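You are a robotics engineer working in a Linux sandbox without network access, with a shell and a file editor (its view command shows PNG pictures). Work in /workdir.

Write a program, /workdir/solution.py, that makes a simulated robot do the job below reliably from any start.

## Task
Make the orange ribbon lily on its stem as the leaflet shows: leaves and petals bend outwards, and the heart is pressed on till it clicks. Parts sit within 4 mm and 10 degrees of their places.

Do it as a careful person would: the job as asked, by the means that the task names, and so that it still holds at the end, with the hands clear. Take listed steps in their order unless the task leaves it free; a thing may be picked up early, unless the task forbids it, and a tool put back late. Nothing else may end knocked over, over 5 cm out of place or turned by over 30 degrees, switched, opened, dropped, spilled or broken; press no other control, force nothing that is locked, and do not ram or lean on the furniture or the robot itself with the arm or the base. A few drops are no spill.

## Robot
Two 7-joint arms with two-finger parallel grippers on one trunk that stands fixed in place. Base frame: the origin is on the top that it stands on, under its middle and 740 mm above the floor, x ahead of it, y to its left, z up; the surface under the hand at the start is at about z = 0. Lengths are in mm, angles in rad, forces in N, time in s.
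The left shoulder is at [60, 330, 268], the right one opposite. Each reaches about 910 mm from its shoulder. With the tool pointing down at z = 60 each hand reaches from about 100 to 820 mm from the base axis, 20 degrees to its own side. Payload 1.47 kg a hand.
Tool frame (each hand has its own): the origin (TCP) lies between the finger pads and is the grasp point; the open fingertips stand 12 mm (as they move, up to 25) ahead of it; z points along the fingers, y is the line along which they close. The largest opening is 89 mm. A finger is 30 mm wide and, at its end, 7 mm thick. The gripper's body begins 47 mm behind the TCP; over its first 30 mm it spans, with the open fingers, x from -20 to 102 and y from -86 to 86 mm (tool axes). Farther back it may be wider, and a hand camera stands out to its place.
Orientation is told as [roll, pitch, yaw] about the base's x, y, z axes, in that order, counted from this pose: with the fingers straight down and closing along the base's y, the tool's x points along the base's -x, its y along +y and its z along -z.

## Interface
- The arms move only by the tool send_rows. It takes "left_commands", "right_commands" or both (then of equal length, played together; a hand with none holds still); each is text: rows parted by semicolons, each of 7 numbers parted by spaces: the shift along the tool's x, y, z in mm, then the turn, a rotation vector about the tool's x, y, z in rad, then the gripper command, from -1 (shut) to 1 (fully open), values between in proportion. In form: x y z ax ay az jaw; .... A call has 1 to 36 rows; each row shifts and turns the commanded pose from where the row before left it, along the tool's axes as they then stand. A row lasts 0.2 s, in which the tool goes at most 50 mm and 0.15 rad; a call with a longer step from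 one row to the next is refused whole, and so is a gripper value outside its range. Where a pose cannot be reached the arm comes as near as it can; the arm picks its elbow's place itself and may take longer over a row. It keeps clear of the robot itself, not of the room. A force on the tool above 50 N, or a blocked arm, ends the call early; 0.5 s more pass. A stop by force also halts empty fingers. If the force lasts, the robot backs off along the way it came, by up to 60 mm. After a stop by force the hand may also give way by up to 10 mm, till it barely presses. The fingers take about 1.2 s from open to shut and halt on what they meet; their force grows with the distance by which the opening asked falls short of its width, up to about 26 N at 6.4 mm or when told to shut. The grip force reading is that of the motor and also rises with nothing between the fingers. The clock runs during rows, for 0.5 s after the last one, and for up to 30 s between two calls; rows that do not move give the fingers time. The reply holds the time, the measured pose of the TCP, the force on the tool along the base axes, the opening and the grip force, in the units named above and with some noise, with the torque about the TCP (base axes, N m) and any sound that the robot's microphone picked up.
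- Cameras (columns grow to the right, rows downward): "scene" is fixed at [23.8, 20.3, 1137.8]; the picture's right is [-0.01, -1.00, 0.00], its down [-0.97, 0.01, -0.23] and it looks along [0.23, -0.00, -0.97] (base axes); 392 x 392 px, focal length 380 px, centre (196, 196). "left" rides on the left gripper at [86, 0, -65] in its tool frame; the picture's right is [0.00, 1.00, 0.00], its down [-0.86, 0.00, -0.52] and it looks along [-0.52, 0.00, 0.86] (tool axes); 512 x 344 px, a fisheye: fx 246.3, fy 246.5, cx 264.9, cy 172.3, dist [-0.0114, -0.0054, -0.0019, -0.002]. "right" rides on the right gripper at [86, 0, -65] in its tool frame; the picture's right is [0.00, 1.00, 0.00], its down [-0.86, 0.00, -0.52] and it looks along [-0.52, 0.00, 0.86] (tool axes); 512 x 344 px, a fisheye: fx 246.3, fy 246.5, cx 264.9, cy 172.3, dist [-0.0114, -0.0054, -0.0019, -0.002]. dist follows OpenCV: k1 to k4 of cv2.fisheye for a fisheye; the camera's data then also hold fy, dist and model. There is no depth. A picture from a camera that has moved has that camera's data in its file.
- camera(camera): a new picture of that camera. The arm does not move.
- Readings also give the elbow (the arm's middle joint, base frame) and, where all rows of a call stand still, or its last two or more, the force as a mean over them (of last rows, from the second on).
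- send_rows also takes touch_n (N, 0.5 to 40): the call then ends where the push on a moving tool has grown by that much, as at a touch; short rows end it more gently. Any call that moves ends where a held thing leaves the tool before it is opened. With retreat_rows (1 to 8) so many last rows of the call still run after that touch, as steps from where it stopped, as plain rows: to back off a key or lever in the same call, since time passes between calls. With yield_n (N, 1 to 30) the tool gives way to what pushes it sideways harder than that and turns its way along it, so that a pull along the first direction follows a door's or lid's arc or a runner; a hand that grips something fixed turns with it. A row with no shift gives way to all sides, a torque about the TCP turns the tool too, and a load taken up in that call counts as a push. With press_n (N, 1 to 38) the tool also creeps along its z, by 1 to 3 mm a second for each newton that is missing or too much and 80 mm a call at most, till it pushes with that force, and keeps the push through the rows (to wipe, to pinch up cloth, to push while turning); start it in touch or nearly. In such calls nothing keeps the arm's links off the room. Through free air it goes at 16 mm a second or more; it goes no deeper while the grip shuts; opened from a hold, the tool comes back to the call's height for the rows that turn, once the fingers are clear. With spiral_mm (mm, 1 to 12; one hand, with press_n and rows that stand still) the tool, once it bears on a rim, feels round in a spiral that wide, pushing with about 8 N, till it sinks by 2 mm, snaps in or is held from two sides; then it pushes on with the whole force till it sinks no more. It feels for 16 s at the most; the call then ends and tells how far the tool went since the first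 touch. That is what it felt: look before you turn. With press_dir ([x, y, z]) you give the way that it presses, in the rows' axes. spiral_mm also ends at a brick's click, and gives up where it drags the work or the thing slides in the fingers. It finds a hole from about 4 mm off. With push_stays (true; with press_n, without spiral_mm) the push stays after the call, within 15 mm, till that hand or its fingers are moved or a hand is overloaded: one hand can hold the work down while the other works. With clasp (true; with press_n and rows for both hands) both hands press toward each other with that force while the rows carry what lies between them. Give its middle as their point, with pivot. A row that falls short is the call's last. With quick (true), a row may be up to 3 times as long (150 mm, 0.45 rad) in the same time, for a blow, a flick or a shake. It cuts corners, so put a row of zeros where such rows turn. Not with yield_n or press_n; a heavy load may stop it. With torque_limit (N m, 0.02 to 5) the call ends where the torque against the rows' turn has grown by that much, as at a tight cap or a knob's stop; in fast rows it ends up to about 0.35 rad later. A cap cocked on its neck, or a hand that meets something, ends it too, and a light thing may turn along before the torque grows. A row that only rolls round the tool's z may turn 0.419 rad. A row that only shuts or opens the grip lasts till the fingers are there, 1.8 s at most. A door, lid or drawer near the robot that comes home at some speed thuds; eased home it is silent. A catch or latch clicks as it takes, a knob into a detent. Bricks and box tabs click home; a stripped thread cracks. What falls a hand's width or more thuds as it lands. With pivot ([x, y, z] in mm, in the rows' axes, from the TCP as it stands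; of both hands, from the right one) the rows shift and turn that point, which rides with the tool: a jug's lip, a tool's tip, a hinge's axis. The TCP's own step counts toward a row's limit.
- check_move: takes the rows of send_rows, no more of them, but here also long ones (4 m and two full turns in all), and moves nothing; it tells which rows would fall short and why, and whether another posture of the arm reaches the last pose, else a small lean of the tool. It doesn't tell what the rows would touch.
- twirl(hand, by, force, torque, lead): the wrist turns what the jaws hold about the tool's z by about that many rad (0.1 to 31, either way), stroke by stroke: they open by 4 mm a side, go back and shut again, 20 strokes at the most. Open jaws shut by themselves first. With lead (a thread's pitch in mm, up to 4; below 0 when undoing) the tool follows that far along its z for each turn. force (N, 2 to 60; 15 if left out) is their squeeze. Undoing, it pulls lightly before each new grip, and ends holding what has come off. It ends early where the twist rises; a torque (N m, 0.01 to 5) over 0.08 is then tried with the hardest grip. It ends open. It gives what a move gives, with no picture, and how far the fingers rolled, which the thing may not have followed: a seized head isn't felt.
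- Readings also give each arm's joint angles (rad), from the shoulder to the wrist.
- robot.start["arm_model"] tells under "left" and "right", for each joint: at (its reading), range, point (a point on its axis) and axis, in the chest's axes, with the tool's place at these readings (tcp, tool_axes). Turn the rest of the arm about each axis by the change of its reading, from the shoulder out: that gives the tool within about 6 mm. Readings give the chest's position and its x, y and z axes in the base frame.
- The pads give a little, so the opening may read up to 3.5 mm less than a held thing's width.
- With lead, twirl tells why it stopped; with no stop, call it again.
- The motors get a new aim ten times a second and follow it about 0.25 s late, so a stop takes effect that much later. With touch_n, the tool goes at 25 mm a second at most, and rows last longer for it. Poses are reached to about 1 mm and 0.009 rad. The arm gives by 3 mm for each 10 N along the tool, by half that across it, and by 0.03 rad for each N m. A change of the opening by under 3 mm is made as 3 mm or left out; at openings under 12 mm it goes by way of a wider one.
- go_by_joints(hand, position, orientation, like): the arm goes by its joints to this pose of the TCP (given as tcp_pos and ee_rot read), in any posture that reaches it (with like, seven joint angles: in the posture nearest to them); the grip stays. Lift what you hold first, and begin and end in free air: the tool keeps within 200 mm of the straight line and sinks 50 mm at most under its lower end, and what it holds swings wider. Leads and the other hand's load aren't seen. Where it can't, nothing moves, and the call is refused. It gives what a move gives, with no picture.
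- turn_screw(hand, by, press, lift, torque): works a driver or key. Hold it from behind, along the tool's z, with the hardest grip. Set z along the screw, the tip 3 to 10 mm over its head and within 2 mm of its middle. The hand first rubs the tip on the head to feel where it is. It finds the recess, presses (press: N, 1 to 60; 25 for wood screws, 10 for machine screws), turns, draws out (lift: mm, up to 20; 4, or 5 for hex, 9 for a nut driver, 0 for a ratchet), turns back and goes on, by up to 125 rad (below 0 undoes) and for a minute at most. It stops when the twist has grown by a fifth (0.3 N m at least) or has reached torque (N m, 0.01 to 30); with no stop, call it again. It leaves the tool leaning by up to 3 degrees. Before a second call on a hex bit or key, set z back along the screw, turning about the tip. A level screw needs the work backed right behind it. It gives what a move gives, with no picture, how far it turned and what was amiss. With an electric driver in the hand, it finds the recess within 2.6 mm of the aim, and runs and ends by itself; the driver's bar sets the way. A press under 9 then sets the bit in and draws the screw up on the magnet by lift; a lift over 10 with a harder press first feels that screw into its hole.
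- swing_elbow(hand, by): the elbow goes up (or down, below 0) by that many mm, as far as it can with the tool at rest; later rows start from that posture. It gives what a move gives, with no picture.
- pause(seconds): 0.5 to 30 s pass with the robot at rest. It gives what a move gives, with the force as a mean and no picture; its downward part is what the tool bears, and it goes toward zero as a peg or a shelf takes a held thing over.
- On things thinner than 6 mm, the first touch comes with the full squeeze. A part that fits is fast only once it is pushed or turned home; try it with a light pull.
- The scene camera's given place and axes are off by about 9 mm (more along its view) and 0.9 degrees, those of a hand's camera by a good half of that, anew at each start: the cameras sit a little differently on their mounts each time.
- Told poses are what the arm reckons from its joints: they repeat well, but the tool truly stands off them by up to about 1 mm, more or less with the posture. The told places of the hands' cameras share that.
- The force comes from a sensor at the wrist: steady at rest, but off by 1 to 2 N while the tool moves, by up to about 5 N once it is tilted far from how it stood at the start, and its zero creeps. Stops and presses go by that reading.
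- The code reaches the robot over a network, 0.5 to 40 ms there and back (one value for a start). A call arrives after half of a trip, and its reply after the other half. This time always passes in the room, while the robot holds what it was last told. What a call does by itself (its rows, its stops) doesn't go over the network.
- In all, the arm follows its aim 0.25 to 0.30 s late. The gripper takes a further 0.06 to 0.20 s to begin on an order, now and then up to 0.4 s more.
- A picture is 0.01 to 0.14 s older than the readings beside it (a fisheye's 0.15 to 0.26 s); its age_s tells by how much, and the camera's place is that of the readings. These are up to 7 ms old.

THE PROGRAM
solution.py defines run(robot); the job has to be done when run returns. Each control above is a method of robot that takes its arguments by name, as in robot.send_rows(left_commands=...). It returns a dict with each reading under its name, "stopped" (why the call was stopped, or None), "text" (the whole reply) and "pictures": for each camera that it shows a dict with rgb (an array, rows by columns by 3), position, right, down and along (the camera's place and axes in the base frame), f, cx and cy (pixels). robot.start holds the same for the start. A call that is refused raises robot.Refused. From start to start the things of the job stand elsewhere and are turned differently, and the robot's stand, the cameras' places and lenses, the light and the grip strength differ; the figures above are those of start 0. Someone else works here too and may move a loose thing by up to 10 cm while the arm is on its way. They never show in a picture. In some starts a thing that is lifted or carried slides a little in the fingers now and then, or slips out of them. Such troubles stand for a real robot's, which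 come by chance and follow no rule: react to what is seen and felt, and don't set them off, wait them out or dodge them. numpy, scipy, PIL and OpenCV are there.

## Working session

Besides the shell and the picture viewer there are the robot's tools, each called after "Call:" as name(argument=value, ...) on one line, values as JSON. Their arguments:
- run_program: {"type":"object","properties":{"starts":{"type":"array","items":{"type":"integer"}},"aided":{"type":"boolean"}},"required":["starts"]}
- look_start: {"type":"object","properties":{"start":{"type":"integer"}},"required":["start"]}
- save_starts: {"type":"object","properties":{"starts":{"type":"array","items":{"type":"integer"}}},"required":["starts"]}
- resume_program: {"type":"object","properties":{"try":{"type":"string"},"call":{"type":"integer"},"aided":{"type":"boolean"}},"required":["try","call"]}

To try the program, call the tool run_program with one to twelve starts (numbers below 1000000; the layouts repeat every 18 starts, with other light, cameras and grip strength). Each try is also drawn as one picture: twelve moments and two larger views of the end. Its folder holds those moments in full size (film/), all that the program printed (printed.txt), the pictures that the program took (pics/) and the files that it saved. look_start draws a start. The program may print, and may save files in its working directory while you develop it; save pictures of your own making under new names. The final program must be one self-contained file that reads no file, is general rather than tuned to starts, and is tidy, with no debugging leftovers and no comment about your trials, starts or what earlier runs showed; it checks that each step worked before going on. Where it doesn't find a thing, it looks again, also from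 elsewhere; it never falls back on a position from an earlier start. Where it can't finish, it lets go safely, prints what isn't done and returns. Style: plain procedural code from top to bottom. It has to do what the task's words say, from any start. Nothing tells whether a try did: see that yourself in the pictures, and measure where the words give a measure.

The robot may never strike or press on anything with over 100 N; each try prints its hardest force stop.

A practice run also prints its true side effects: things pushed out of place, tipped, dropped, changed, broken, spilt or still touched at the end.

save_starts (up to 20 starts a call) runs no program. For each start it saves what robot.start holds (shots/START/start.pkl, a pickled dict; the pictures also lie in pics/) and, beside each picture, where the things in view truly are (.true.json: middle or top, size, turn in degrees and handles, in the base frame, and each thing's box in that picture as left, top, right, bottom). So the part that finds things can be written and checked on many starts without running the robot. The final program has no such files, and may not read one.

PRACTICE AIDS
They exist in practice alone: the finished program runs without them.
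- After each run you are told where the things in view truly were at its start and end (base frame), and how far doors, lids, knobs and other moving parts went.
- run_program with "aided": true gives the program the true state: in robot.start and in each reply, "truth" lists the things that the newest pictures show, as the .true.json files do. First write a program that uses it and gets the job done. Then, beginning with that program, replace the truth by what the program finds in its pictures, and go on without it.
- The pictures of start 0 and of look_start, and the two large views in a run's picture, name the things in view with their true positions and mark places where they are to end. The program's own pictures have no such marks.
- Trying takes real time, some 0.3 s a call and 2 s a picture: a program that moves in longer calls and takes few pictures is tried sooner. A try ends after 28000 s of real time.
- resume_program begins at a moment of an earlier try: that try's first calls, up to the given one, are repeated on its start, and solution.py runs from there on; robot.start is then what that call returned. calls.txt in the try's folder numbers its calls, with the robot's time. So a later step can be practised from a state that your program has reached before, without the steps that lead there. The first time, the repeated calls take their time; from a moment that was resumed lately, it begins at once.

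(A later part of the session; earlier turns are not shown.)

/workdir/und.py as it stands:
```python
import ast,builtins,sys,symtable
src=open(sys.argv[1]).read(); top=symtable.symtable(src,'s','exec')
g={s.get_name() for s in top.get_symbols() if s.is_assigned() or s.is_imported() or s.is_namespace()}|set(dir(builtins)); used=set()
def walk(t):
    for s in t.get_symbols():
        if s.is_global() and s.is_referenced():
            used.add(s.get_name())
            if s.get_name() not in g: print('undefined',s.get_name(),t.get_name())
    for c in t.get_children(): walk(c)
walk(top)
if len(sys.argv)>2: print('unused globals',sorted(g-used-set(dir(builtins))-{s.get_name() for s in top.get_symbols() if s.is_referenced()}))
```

View /workdir/runs/039_start57/film.png

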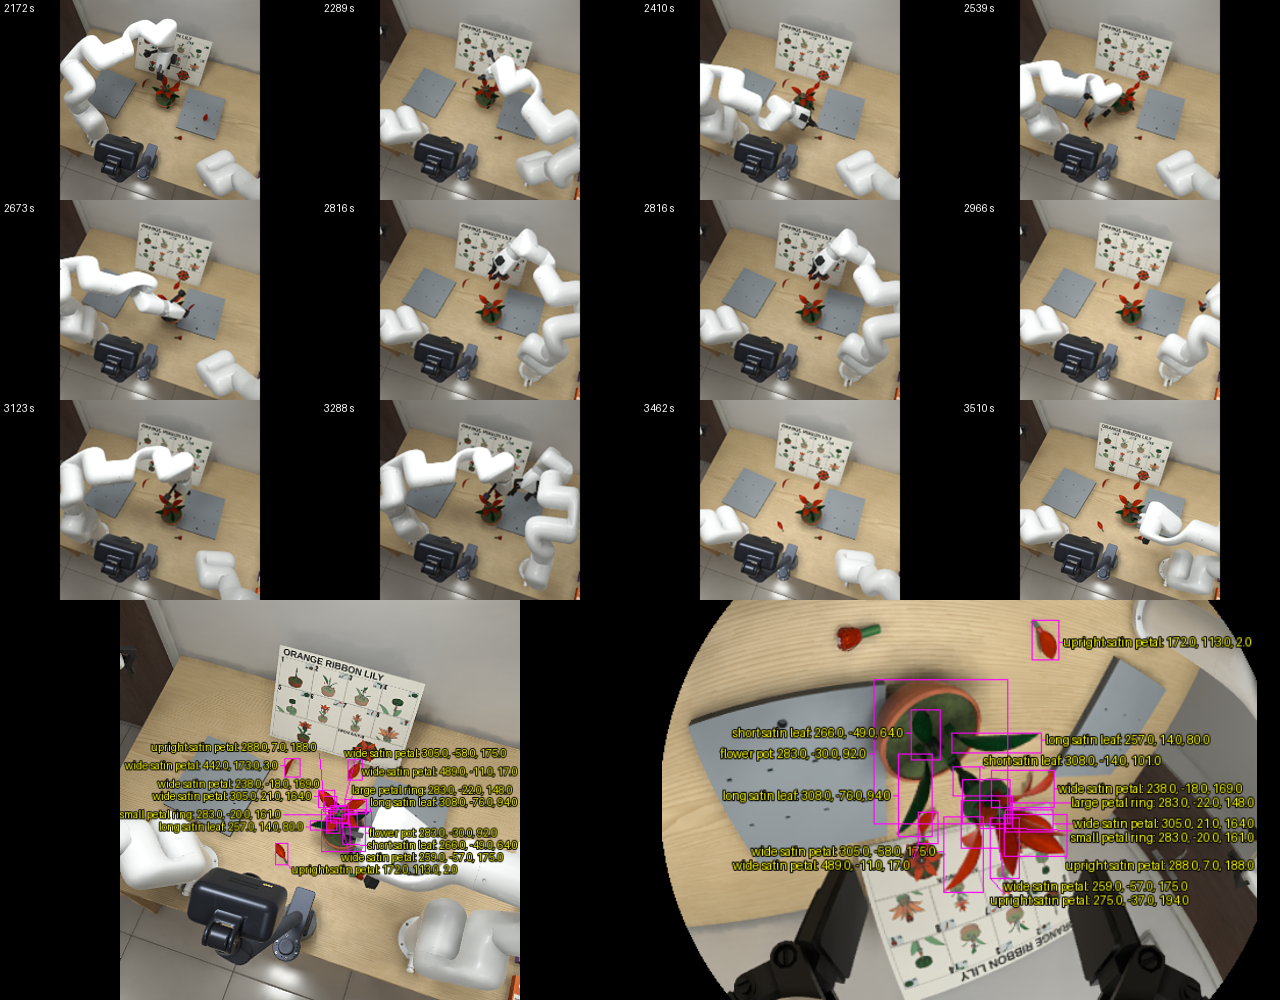

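```bash
cd /workdir && ls && wc -l src/*.py && cat mk.sh && cat src/g_motion.py src/k_route.py
```

```text
ba.py
ba_006_start0_left.pkl
ba_006_start0_right.pkl
ba_006_start18_left.pkl
ba_006_start18_right.pkl
ba_left.pkl
ba_right.pkl
cache
cpl.py
dev.py
dg.sh
e.py
e1.py
e2.py
e3.py
e4.py
e5.py
e6.py
e7.py
ed.py
fing.pkl
fv_006_start0_left.pkl
fv_006_start0_right.pkl
fv_006_start18_left.pkl
fv_006_start18_right.pkl
geo.py
gq.py
l2.sh
lg.sh
m1.py
mk.sh
mont.py
o.txt
o1
o2
off.py
p1.py
par0.pkl
par1.pkl
par2.pkl
par3.pkl
par_pot.pkl
par_rest.pkl
par_wide.pkl
pics
q1.py
q10.py
q11.py
q12.py
q13.py
q14.py
q15.py
q16.py
q17.py
q18.py
q19.py
q2.py
q20.py
q3.py
q4.py
q5.py
q6.py
q7.py
q8.py
q9.py
runs
shots
shp.py
shp2.py
shp3.py
sim.py
sm.py
sol016.py
sol023.py
sol025.py
sol026.py
sol027.py
sol030.py
sol032.py
solution.py
src
src_old
st.py
start0
sv.py
sw.py
sw2.py
sw3.py
t.py
t10.py
t11.py
t12.py
t13.py
t14.py
t15.py
t16.py
t17.py
t18.py
t2.py
t3.py
t4.py
t5.py
t6.py
t7.py
t8.py
t9.py
truth.py
und.py
v
why.sh
x1.py
x10.py
x11.py
x12.py
x13.py
x14.py
x15.py
x2.py
x3.py
x4.py
x5.py
x6.py
x7.py
x8.py
x9.py
xdev.py
xl2.py
xlib.py
    73 src/a_math.py
    67 src/b_mesh.py
   147 src/c_shapes.py
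   198 src/d_vision.py
   108 src/e_arms.py
    97 src/f_room.py
   136 src/g_motion.py
   124 src/h_sight.py
   436 src/i_find.py
   380 src/j_plan.py
   231 src/k_route.py
    49 src/l_survey.py
   603 src/m_hands.py
  2649 total
cd /workdir; cat src/*.py xdev.py $1 > solution.py; python und.py solution.py


# ---------------------------------------------------------------- moving the arms

STATE = {}
FULL_OPENING = 89.0


def other(hand):
    return HANDS[1 - HANDS.index(hand)]


def side(hand):
    return 1 - 2 * HANDS.index(hand)


def reading(hand, name):
    return np.array(STATE["reply"][f"{hand}_{name}"], float)


def joints_now(hand):
    return reading(hand, "joint angles")


def tcp_now(hand):
    return pose(reading(hand, "tcp_pos"), Rotation.from_euler("xyz", reading(hand, "ee_rot")).as_matrix() @ DOWN)


def tool_of(hand, tcp):
    """The frame between the finger pads, which lies a little off the told TCP."""
    return shifted(tcp @ pose(STATE[hand]["offset"]), STATE[hand]["shift"])


def tcp_of(hand, tool):
    return shifted(tool @ pose(-STATE[hand]["offset"]), -STATE[hand]["shift"])


def tool_now(hand):
    return tool_of(hand, tcp_now(hand))


def aim(hand):
    return tool_of(hand, STATE[hand]["aim"])


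def mount(hand):
    """The camera in the frame between the finger pads."""
    return pose(-STATE[hand]["offset"]) @ STATE[hand]["told mount"] @ STATE[hand]["error"]


def rows_through(hand, poses, step, angle=0.14):
    rows, here = [], STATE[hand]["aim"]
    for T in poses:
        T = tcp_of(hand, T)
        way, rotation = T[:3, 3] - here[:3, 3], turn_vector(here[:3, :3].T @ T[:3, :3])
        count = int(max(1, np.ceil(np.linalg.norm(way) / step), np.ceil(np.linalg.norm(rotation) / angle)))
        for k in range(count):
            rows.append(np.r_[way @ here[:3, :3] @ turn(rotation * k / count), rotation] / count)
        here = T
    return rows, here


def commands(hand, rows):
    jaw = 2 * STATE[hand]["opening"] / FULL_OPENING - 1
    return {f"{hand}_commands": "; ".join(" ".join(f"{value:.6f}" for value in (*row, jaw)) for row in rows)}


def reachable(hand, *poses):
    rows, _ = rows_through(hand, poses, 150, 0.5)
    return "every row" in STATE["robot"].check_move(**commands(hand, rows))["text"]


def move(hand, *poses, step=40, still=2, **options):
    """Go through the poses on straight lines and come to rest; tell whether the last one was reached."""
    rows, end = rows_through(hand, poses, step)
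    calls = [rows[first:first + 28] for first in range(0, len(rows) or 1, 28)]
    calls[-1] += [np.zeros(6)] * still
    for call in calls:
        STATE["reply"] = STATE["robot"].send_rows(**commands(hand, call), **options)
        STATE["clicked"] |= "snap" in STATE["reply"]["text"] or "click" in STATE["reply"]["text"]
        if STATE["reply"]["stopped"]:
            break
    distance, angle = gap(tcp_now(hand), end)
    arrived = not STATE["reply"]["stopped"] and distance < 9 and angle < 4
    STATE[hand]["aim"] = end if arrived else tcp_now(hand)
    carry(hand)
    return arrived


def carry(hand):
    """Keep the known pose of a held part with the hand; one that has slipped out is somewhere underneath."""
    if STATE[hand]["load"]:
        part, grip = STATE[hand]["load"]
        part["T"] = tool_now(hand) @ grip
        if "held thing" in (STATE["reply"]["stopped"] or ""):
            STATE["reply"] = STATE["robot"].pause(seconds=1.5)
        if reading(hand, "opening") < 0.5:
            if DEBUG: note('   SLIPPED OUT', part['kind'], middle_of(part))
            STATE[hand]["load"] = None
            height = 50 if solid_distance(middle_of(part) * (1, 1, 0) + Z, ["flower"]) < 0 else 15
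            part["T"] = shifted(part["T"], (height - middle_of(part)[2]) * Z)


def set_opening(hand, opening):
    STATE[hand]["opening"] = float(np.clip(opening, 0, FULL_OPENING))
    move(hand, still=4)


def swing(hand, T, joints):
    """Go to a pose by the joints, in a given posture."""
    tcp = tcp_of(hand, T)
    if DEBUG: before = joints_now(hand)
    try:
        STATE["reply"] = STATE["robot"].go_by_joints(
            hand=hand, position=tcp[:3, 3].tolist(), like=joints.tolist(),
            orientation=Rotation.from_matrix(tcp[:3, :3] @ DOWN).as_euler("xyz").tolist())
    except STATE["robot"].Refused:
        if DEBUG: SWINGS.append((hand, joints_now(hand), joints, None, joints_now(other(hand))))
        return False
    if DEBUG: SWINGS.append((hand, before, joints, joints_now(hand), joints_now(other(hand))))
    arrived = gap(tcp_now(hand), tcp)[0] < 5
    STATE[hand]["aim"] = tcp if arrived else tcp_now(hand)
    carry(hand)
    return arrived


def begin(robot):
    STATE.update(robot=robot, reply=robot.start, chance=np.random.default_rng(0), stale=False, clicked=False, checked=False)
    STATE.update({"arm costs": {}, "held fast": 0})
    read_arms(robot.start)
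    set_up_room(robot.start)
    for hand in HANDS:
        STATE[hand] = dict(aim=tcp_now(hand), opening=FULL_OPENING, offset=np.zeros(3), shift=np.zeros(3), error=pose(),
                           load=None, sure=False, rest=np.zeros(3), trail=[])
        STATE[hand]["told mount"] = inverse(tcp_now(hand)) @ told_camera(robot.start["pictures"][hand])
        STATE[hand]["resting"] = resting_posture(hand)


# ---------------------------------------------------------------- ways through the room

LEVERS = np.array([600, 600, 400, 450, 250, 250, 110])


def length_of(postures):
    """About how far the arm sweeps along a row of postures."""
    return np.linalg.norm(np.diff(postures, axis=0) * LEVERS, axis=1).sum()


def gripper_of(hand):
    """A gripper as a thing that stands in the way and in the view."""
    opening = round(float(reading(hand, "opening")))
    shape = mesh([box(low - 0.7, high + 0.7) for low, high in gripper_boxes(opening)])
    return dict(kind="gripper", shape=dict(shape, points=gripper_points(opening)), T=tool_now(hand))


def in_the_way(hand):
    load = STATE[hand]["load"] or [None]
    return [thing for thing in THINGS if thing is not load[0]] + [gripper_of(other(hand))]


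def room_at(hand, tools):
    """For these tool poses, the room round the gripper and its load."""
    things = in_the_way(hand)
    room = np.concatenate([clearance(tools[k:k + 4], round(float(reading(hand, "opening"))), things, -99)
                           for k in range(0, len(tools), 4)])
    if STATE[hand]["load"]:
        part, grip = STATE[hand]["load"]
        for k, T in enumerate(tools):
            points = apply(T @ grip, part["shape"]["points"][::3])
            nearest = cKDTree(points_of(things, points.mean(0))).query(points)[0].min()
            room[k] = min(room[k], nearest, solid_distance(points, [name for name in SOLIDS if name != "flower"]).min())
    return room


def line_posture(hand, start, joints, end):
    """The posture in which a straight move ends, or None if the arm can't make it or would come too near to things."""
    distance, angle = gap(start, end)
    rotation = turn_vector(start[:3, :3].T @ end[:3, :3])
    way = np.array([pose(start[:3, 3] + share * (end - start)[:3, 3], start[:3, :3] @ turn(share * rotation))
                    for share in np.linspace(0, 1, int(distance / 20 + angle / 8) + 3)])
    track = [joints]
    for T in way[1:]:
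        choices = postures(hand, T)
        if not len(choices):
            return None
        track.append(choices[np.linalg.norm(choices - track[-1], axis=1).argmin()])
        if np.abs(track[-1] - track[-2]).max() > 0.5 or track[-1][3] > max(FOLDED - 0.06, joints[3] + 0.02):
            return None
    room, own = arm_room(hand, np.array(track), GRIPPER)
    if room.min() < min(10, room[0] - 2) or own.min() < min(-10, own[0] - 2):
        return None
    room = room_at(hand, way)
    return track[-1] if room.min() > min(15, 0.7 * room[0] - 0.5, 0.7 * room[-1] - 0.5) else None


def lead(hand, T, joints, obstacles):
    """A straight way from a pose near to things or to the shoulder out into free air: its end, and the posture there."""
    def room_in(posture):
        room, own = arm_room(hand, posture[None], obstacles=obstacles)
        return min(room[0], own[0] - 10)

    outward = unit((T[:3, 3] - ARMS[hand]["point"][1]) * (1, 1, 0))
    best = room_in(joints), T, joints
    for length, way in itertools.product((30, 60, 100), (Z, -T[:3, 2], unit(Z - T[:3, 2]), unit(Z + 2 * outward))):
        if best[0] > 18:
            break
        end = shifted(T, length * way)
        posture = line_posture(hand, T, joints, end)
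        if posture is not None and room_in(posture) > best[0] + 3:
            best = room_in(posture), end, posture
    return best[1:]


def find_way(hand, start, end, obstacles, shunned):
    """Postures between which the joints can run straight from one posture to another, or None. Two trees of such
    runs grow from both ends till they meet, at first back along the way the arm came; the shortest of a few is taken."""
    def room_in(joints):
        room, own = arm_room(hand, joints, obstacles=obstacles)
        over_top = -box_distance(tool_poses(hand, joints)[:, :3, 3], (30, -680, -100), (900, 680, 620))
        bends = (200 * joint_slack(hand, joints), 100 * joints[:, 3] - 40, 22 + 200 * (FOLDED - joints[:, 3]),
                 100 * joints[:, [1, 5]].min(1) + 120)
        return np.min([room, own - 10, over_top, *bends], 0)

    ends = np.array([start, end])
    cramped = room_in(ends) - 2

    def run_on(a, b):
        way = np.linspace(a, b, int(length_of([a, b]) / 22) + 2)
        needed = np.minimum(22, (cramped + 50 * np.linalg.norm(way[:, None] - ends, axis=2)).min(1))
        free = room_in(way) > needed
        for joints in shunned:
            free &= np.linalg.norm(way - joints, axis=1) > 0.25
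        return (b, True) if free.all() else (way[max(free.argmin() - 3, 0)], False)

    def grow(tree, target):
        branch = min(tree, key=lambda branch: length_of([branch[-1], target]))
        reached, arrived = run_on(branch[-1], target)
        tree.append(branch + [reached])
        return arrived

    def shortened(stations):
        for _ in range(4):
            stations = [joints for a, b in zip(stations, stations[1:]) for joints in (a, (a + b) / 2)] + stations[-1:]
            way = [stations[-1]]
            while len(stations) > 1:
                last = len(stations) - 2
                stations = stations[:1 + next(k for k in range(last + 1) if k == last or run_on(way[-1], stations[k])[1])]
                way.append(stations[-1])
            stations = way
        return stations

    if run_on(start, end)[1]:
        return [start, end]
    ways, trees, trail = [], ([[start]], [[end]]), list(STATE[hand]["trail"])
    for attempt in range(300):
        spread = min(0.25 + len(trees[0]) / 60, 1.0)
        target = start + (end - start) * STATE["chance"].random() + STATE["chance"].normal(0, spread, 7)
        grow(trees[attempt % 2], trail.pop() if trail and attempt > 20 and attempt % 2 == 0 else target)
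        if grow(trees[1 - attempt % 2], trees[attempt % 2][-1][-1]):
            ways.append(shortened(trees[0][-1] + trees[1][-1][-2::-1]))
            trees = [[start]], [[end]]
        if len(ways) > 2 or ways and attempt > 100:
            break
    return min(ways, key=length_of, default=None)


def swing_on(hand, start, end, T=None):
    """Run the joints straight to a posture, in legs in which the tool stays near its straight line; return None, or
    else the posture that wasn't reached."""
    tools = tool_poses(hand, np.linspace(start, end, 9))
    track, span = tools[:, :3, 3], np.abs(end - start).max()
    astray = np.linalg.norm(track - np.linspace(track[0], track[-1], 9), axis=1).max()
    if astray < 120 and track[:, 2].min() > min(track[0, 2], track[-1, 2]) - 30:
        if swing(hand, tools[-1] if T is None else T, end):
            return None if np.abs(joints_now(hand) - end).max() < 0.4 else end
        if gap(aim(hand), tools[0])[0] > 15:
            swing(hand, tools[0], start)
            return end
        if span < 0.4 or np.abs(joints_now(hand) - start).max() > 0.3:
            return end
    middle = (start + end) / 2
    failed = swing_on(hand, start, middle)
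    return swing_on(hand, middle, end, T) if failed is None else failed


def travel(hand, T, joints):
    """Go out into free air, over by the joints and in again to a pose, in a given posture."""
    things = [thing for thing in in_the_way(hand)[:-1] if "beads" in thing["shape"]]
    obstacles = cKDTree(np.vstack([(0, 0, -1000), *(apply(thing["T"], thing["shape"]["points"][::3]) for thing in things)]))
    entry, posture = lead(hand, T, joints, obstacles)
    shunned = []
    for _ in range(3):
        start = lead(hand, aim(hand), joints_now(hand), obstacles)[0]
        if gap(start, aim(hand))[0] > 1:
            move(hand, start, step=25)
        way = find_way(hand, joints_now(hand), posture, obstacles, shunned)
        if way is None:
            if DEBUG: note('   no path', hand, joints_now(hand), posture, arm_room(hand, np.array([joints_now(hand), posture]), obstacles=obstacles))
            return False
        STATE[hand]["trail"] = (STATE[hand]["trail"] + way)[-20:]
        for k in range(1, len(way)):
            failed = swing_on(hand, way[k - 1], way[k], entry if k == len(way) - 1 else None)
            if failed is not None:
                shunned.append(failed)
                break
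        # With the upper arm upright, other angles at the shoulder give the arm the same shape.
        planned, reached = arm_balls(hand, np.array([posture, joints_now(hand)]))[0]
        if failed is None or gap(aim(hand), entry)[0] < 5 and np.linalg.norm(reached - planned, axis=1).max() < 60:
            return move(hand, T, step=25)
    return False


def go(hand, T, onward=()):
    """Go to a pose in free air, and tell whether that worked and the onward poses are in reach from there."""
    choices, costs = good_postures(hand, onward[-1] if len(onward) else T)
    distance, angle = gap(aim(hand), T)
    posture = line_posture(hand, aim(hand), joints_now(hand), T) if distance < 200 and angle < 45 else None
    if posture is not None and np.any((np.abs(choices - posture).max(1) < 0.5) & (costs < min(costs, default=0) + 1.5)):
        if reachable(hand, T, *onward) and move(hand, T):
            return True
    tried, there = [], good_postures(hand, T)[0]
    for joints in choices[np.argsort(costs + 0.25 * np.linalg.norm(choices - joints_now(hand), axis=1))]:
        if len(there) and len(tried) < 3 and all(np.abs(joints - earlier).max() > 0.6 for earlier in tried):
            posture = there[np.linalg.norm(there - joints, axis=1).argmin()]
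            if np.abs(posture - joints).max() < 0.9:
                tried.append(joints)
                if travel(hand, T, posture) and (not len(onward) or reachable(hand, *onward)):
                    return True
    for tool in (T, *onward):
        STATE["arm costs"][pose_key(hand, tool)] = arm_cost(hand, tool) + 10
    return False


def park(hand):
    T = resting_pose(hand)
    return gap(aim(hand), T)[0] < 5 or travel(hand, T, STATE[hand]["resting"]) or go(hand, T)


def look_at(hand, points, distance, elevations, earlier=(), handy=None):
    """Take a picture of these points from a free side, unlike the earlier views; None if the hand gets to none."""
    target = points.mean(0)
    sights = np.array([apply(spin(Z, azimuth) @ spin(Y, -elevation), X)
                       for azimuth in range(0, 360, 15) for elevation in elevations])
    things = in_the_way(hand)
    cover = triangles_of([(thing["shape"], thing["T"]) for thing in things if thing["kind"] not in RACK_SLOTS])
    cost = np.array([np.mean(crossings(target + distance * sight, points + 4 * sight, cover), 1) @ (2, 6) for sight in sights])
    for view in earlier:
        sine = np.linalg.norm(np.cross(sights, unit(view["camera"][:3, 3] - target)), axis=1)
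        cost += 8 * np.maximum(0, 0.8 - sine) / len(earlier) ** 0.5
    rolls = np.array([spin(Z, roll) @ inverse(mount(hand)) for roll in range(0, 360, 30)])
    tools = np.concatenate([frame(target + distance * sight, -sight, np.cross(sight, Z)) @ rolls for sight in sights])
    handy = aim(hand) if handy is None else handy
    turning = np.arccos(np.clip((np.einsum("nij,ij->n", tools[:, :3, :3], handy[:3, :3]) - 1) / 2, -1, 1))
    cost = np.repeat(cost, len(rolls)) + 0.7 * turning + 0.5 * lean_cost(tools)
    order = np.argsort(cost)[:400]
    order = order[clearance(tools[order], round(float(reading(hand, "opening"))), things, 20) > 20]
    options = []
    for k in order:
        if len(options) > 3 and cost[k] > sorted(options)[1][0] - 0.5:
            break
        posture_costs = good_postures(hand, tools[k])[1]
        if len(posture_costs):
            options.append((cost[k] + posture_costs[0], k))
    for _, k in sorted(options)[:6]:
        if go(hand, tools[k]):
            return look(hand)
    return None
```

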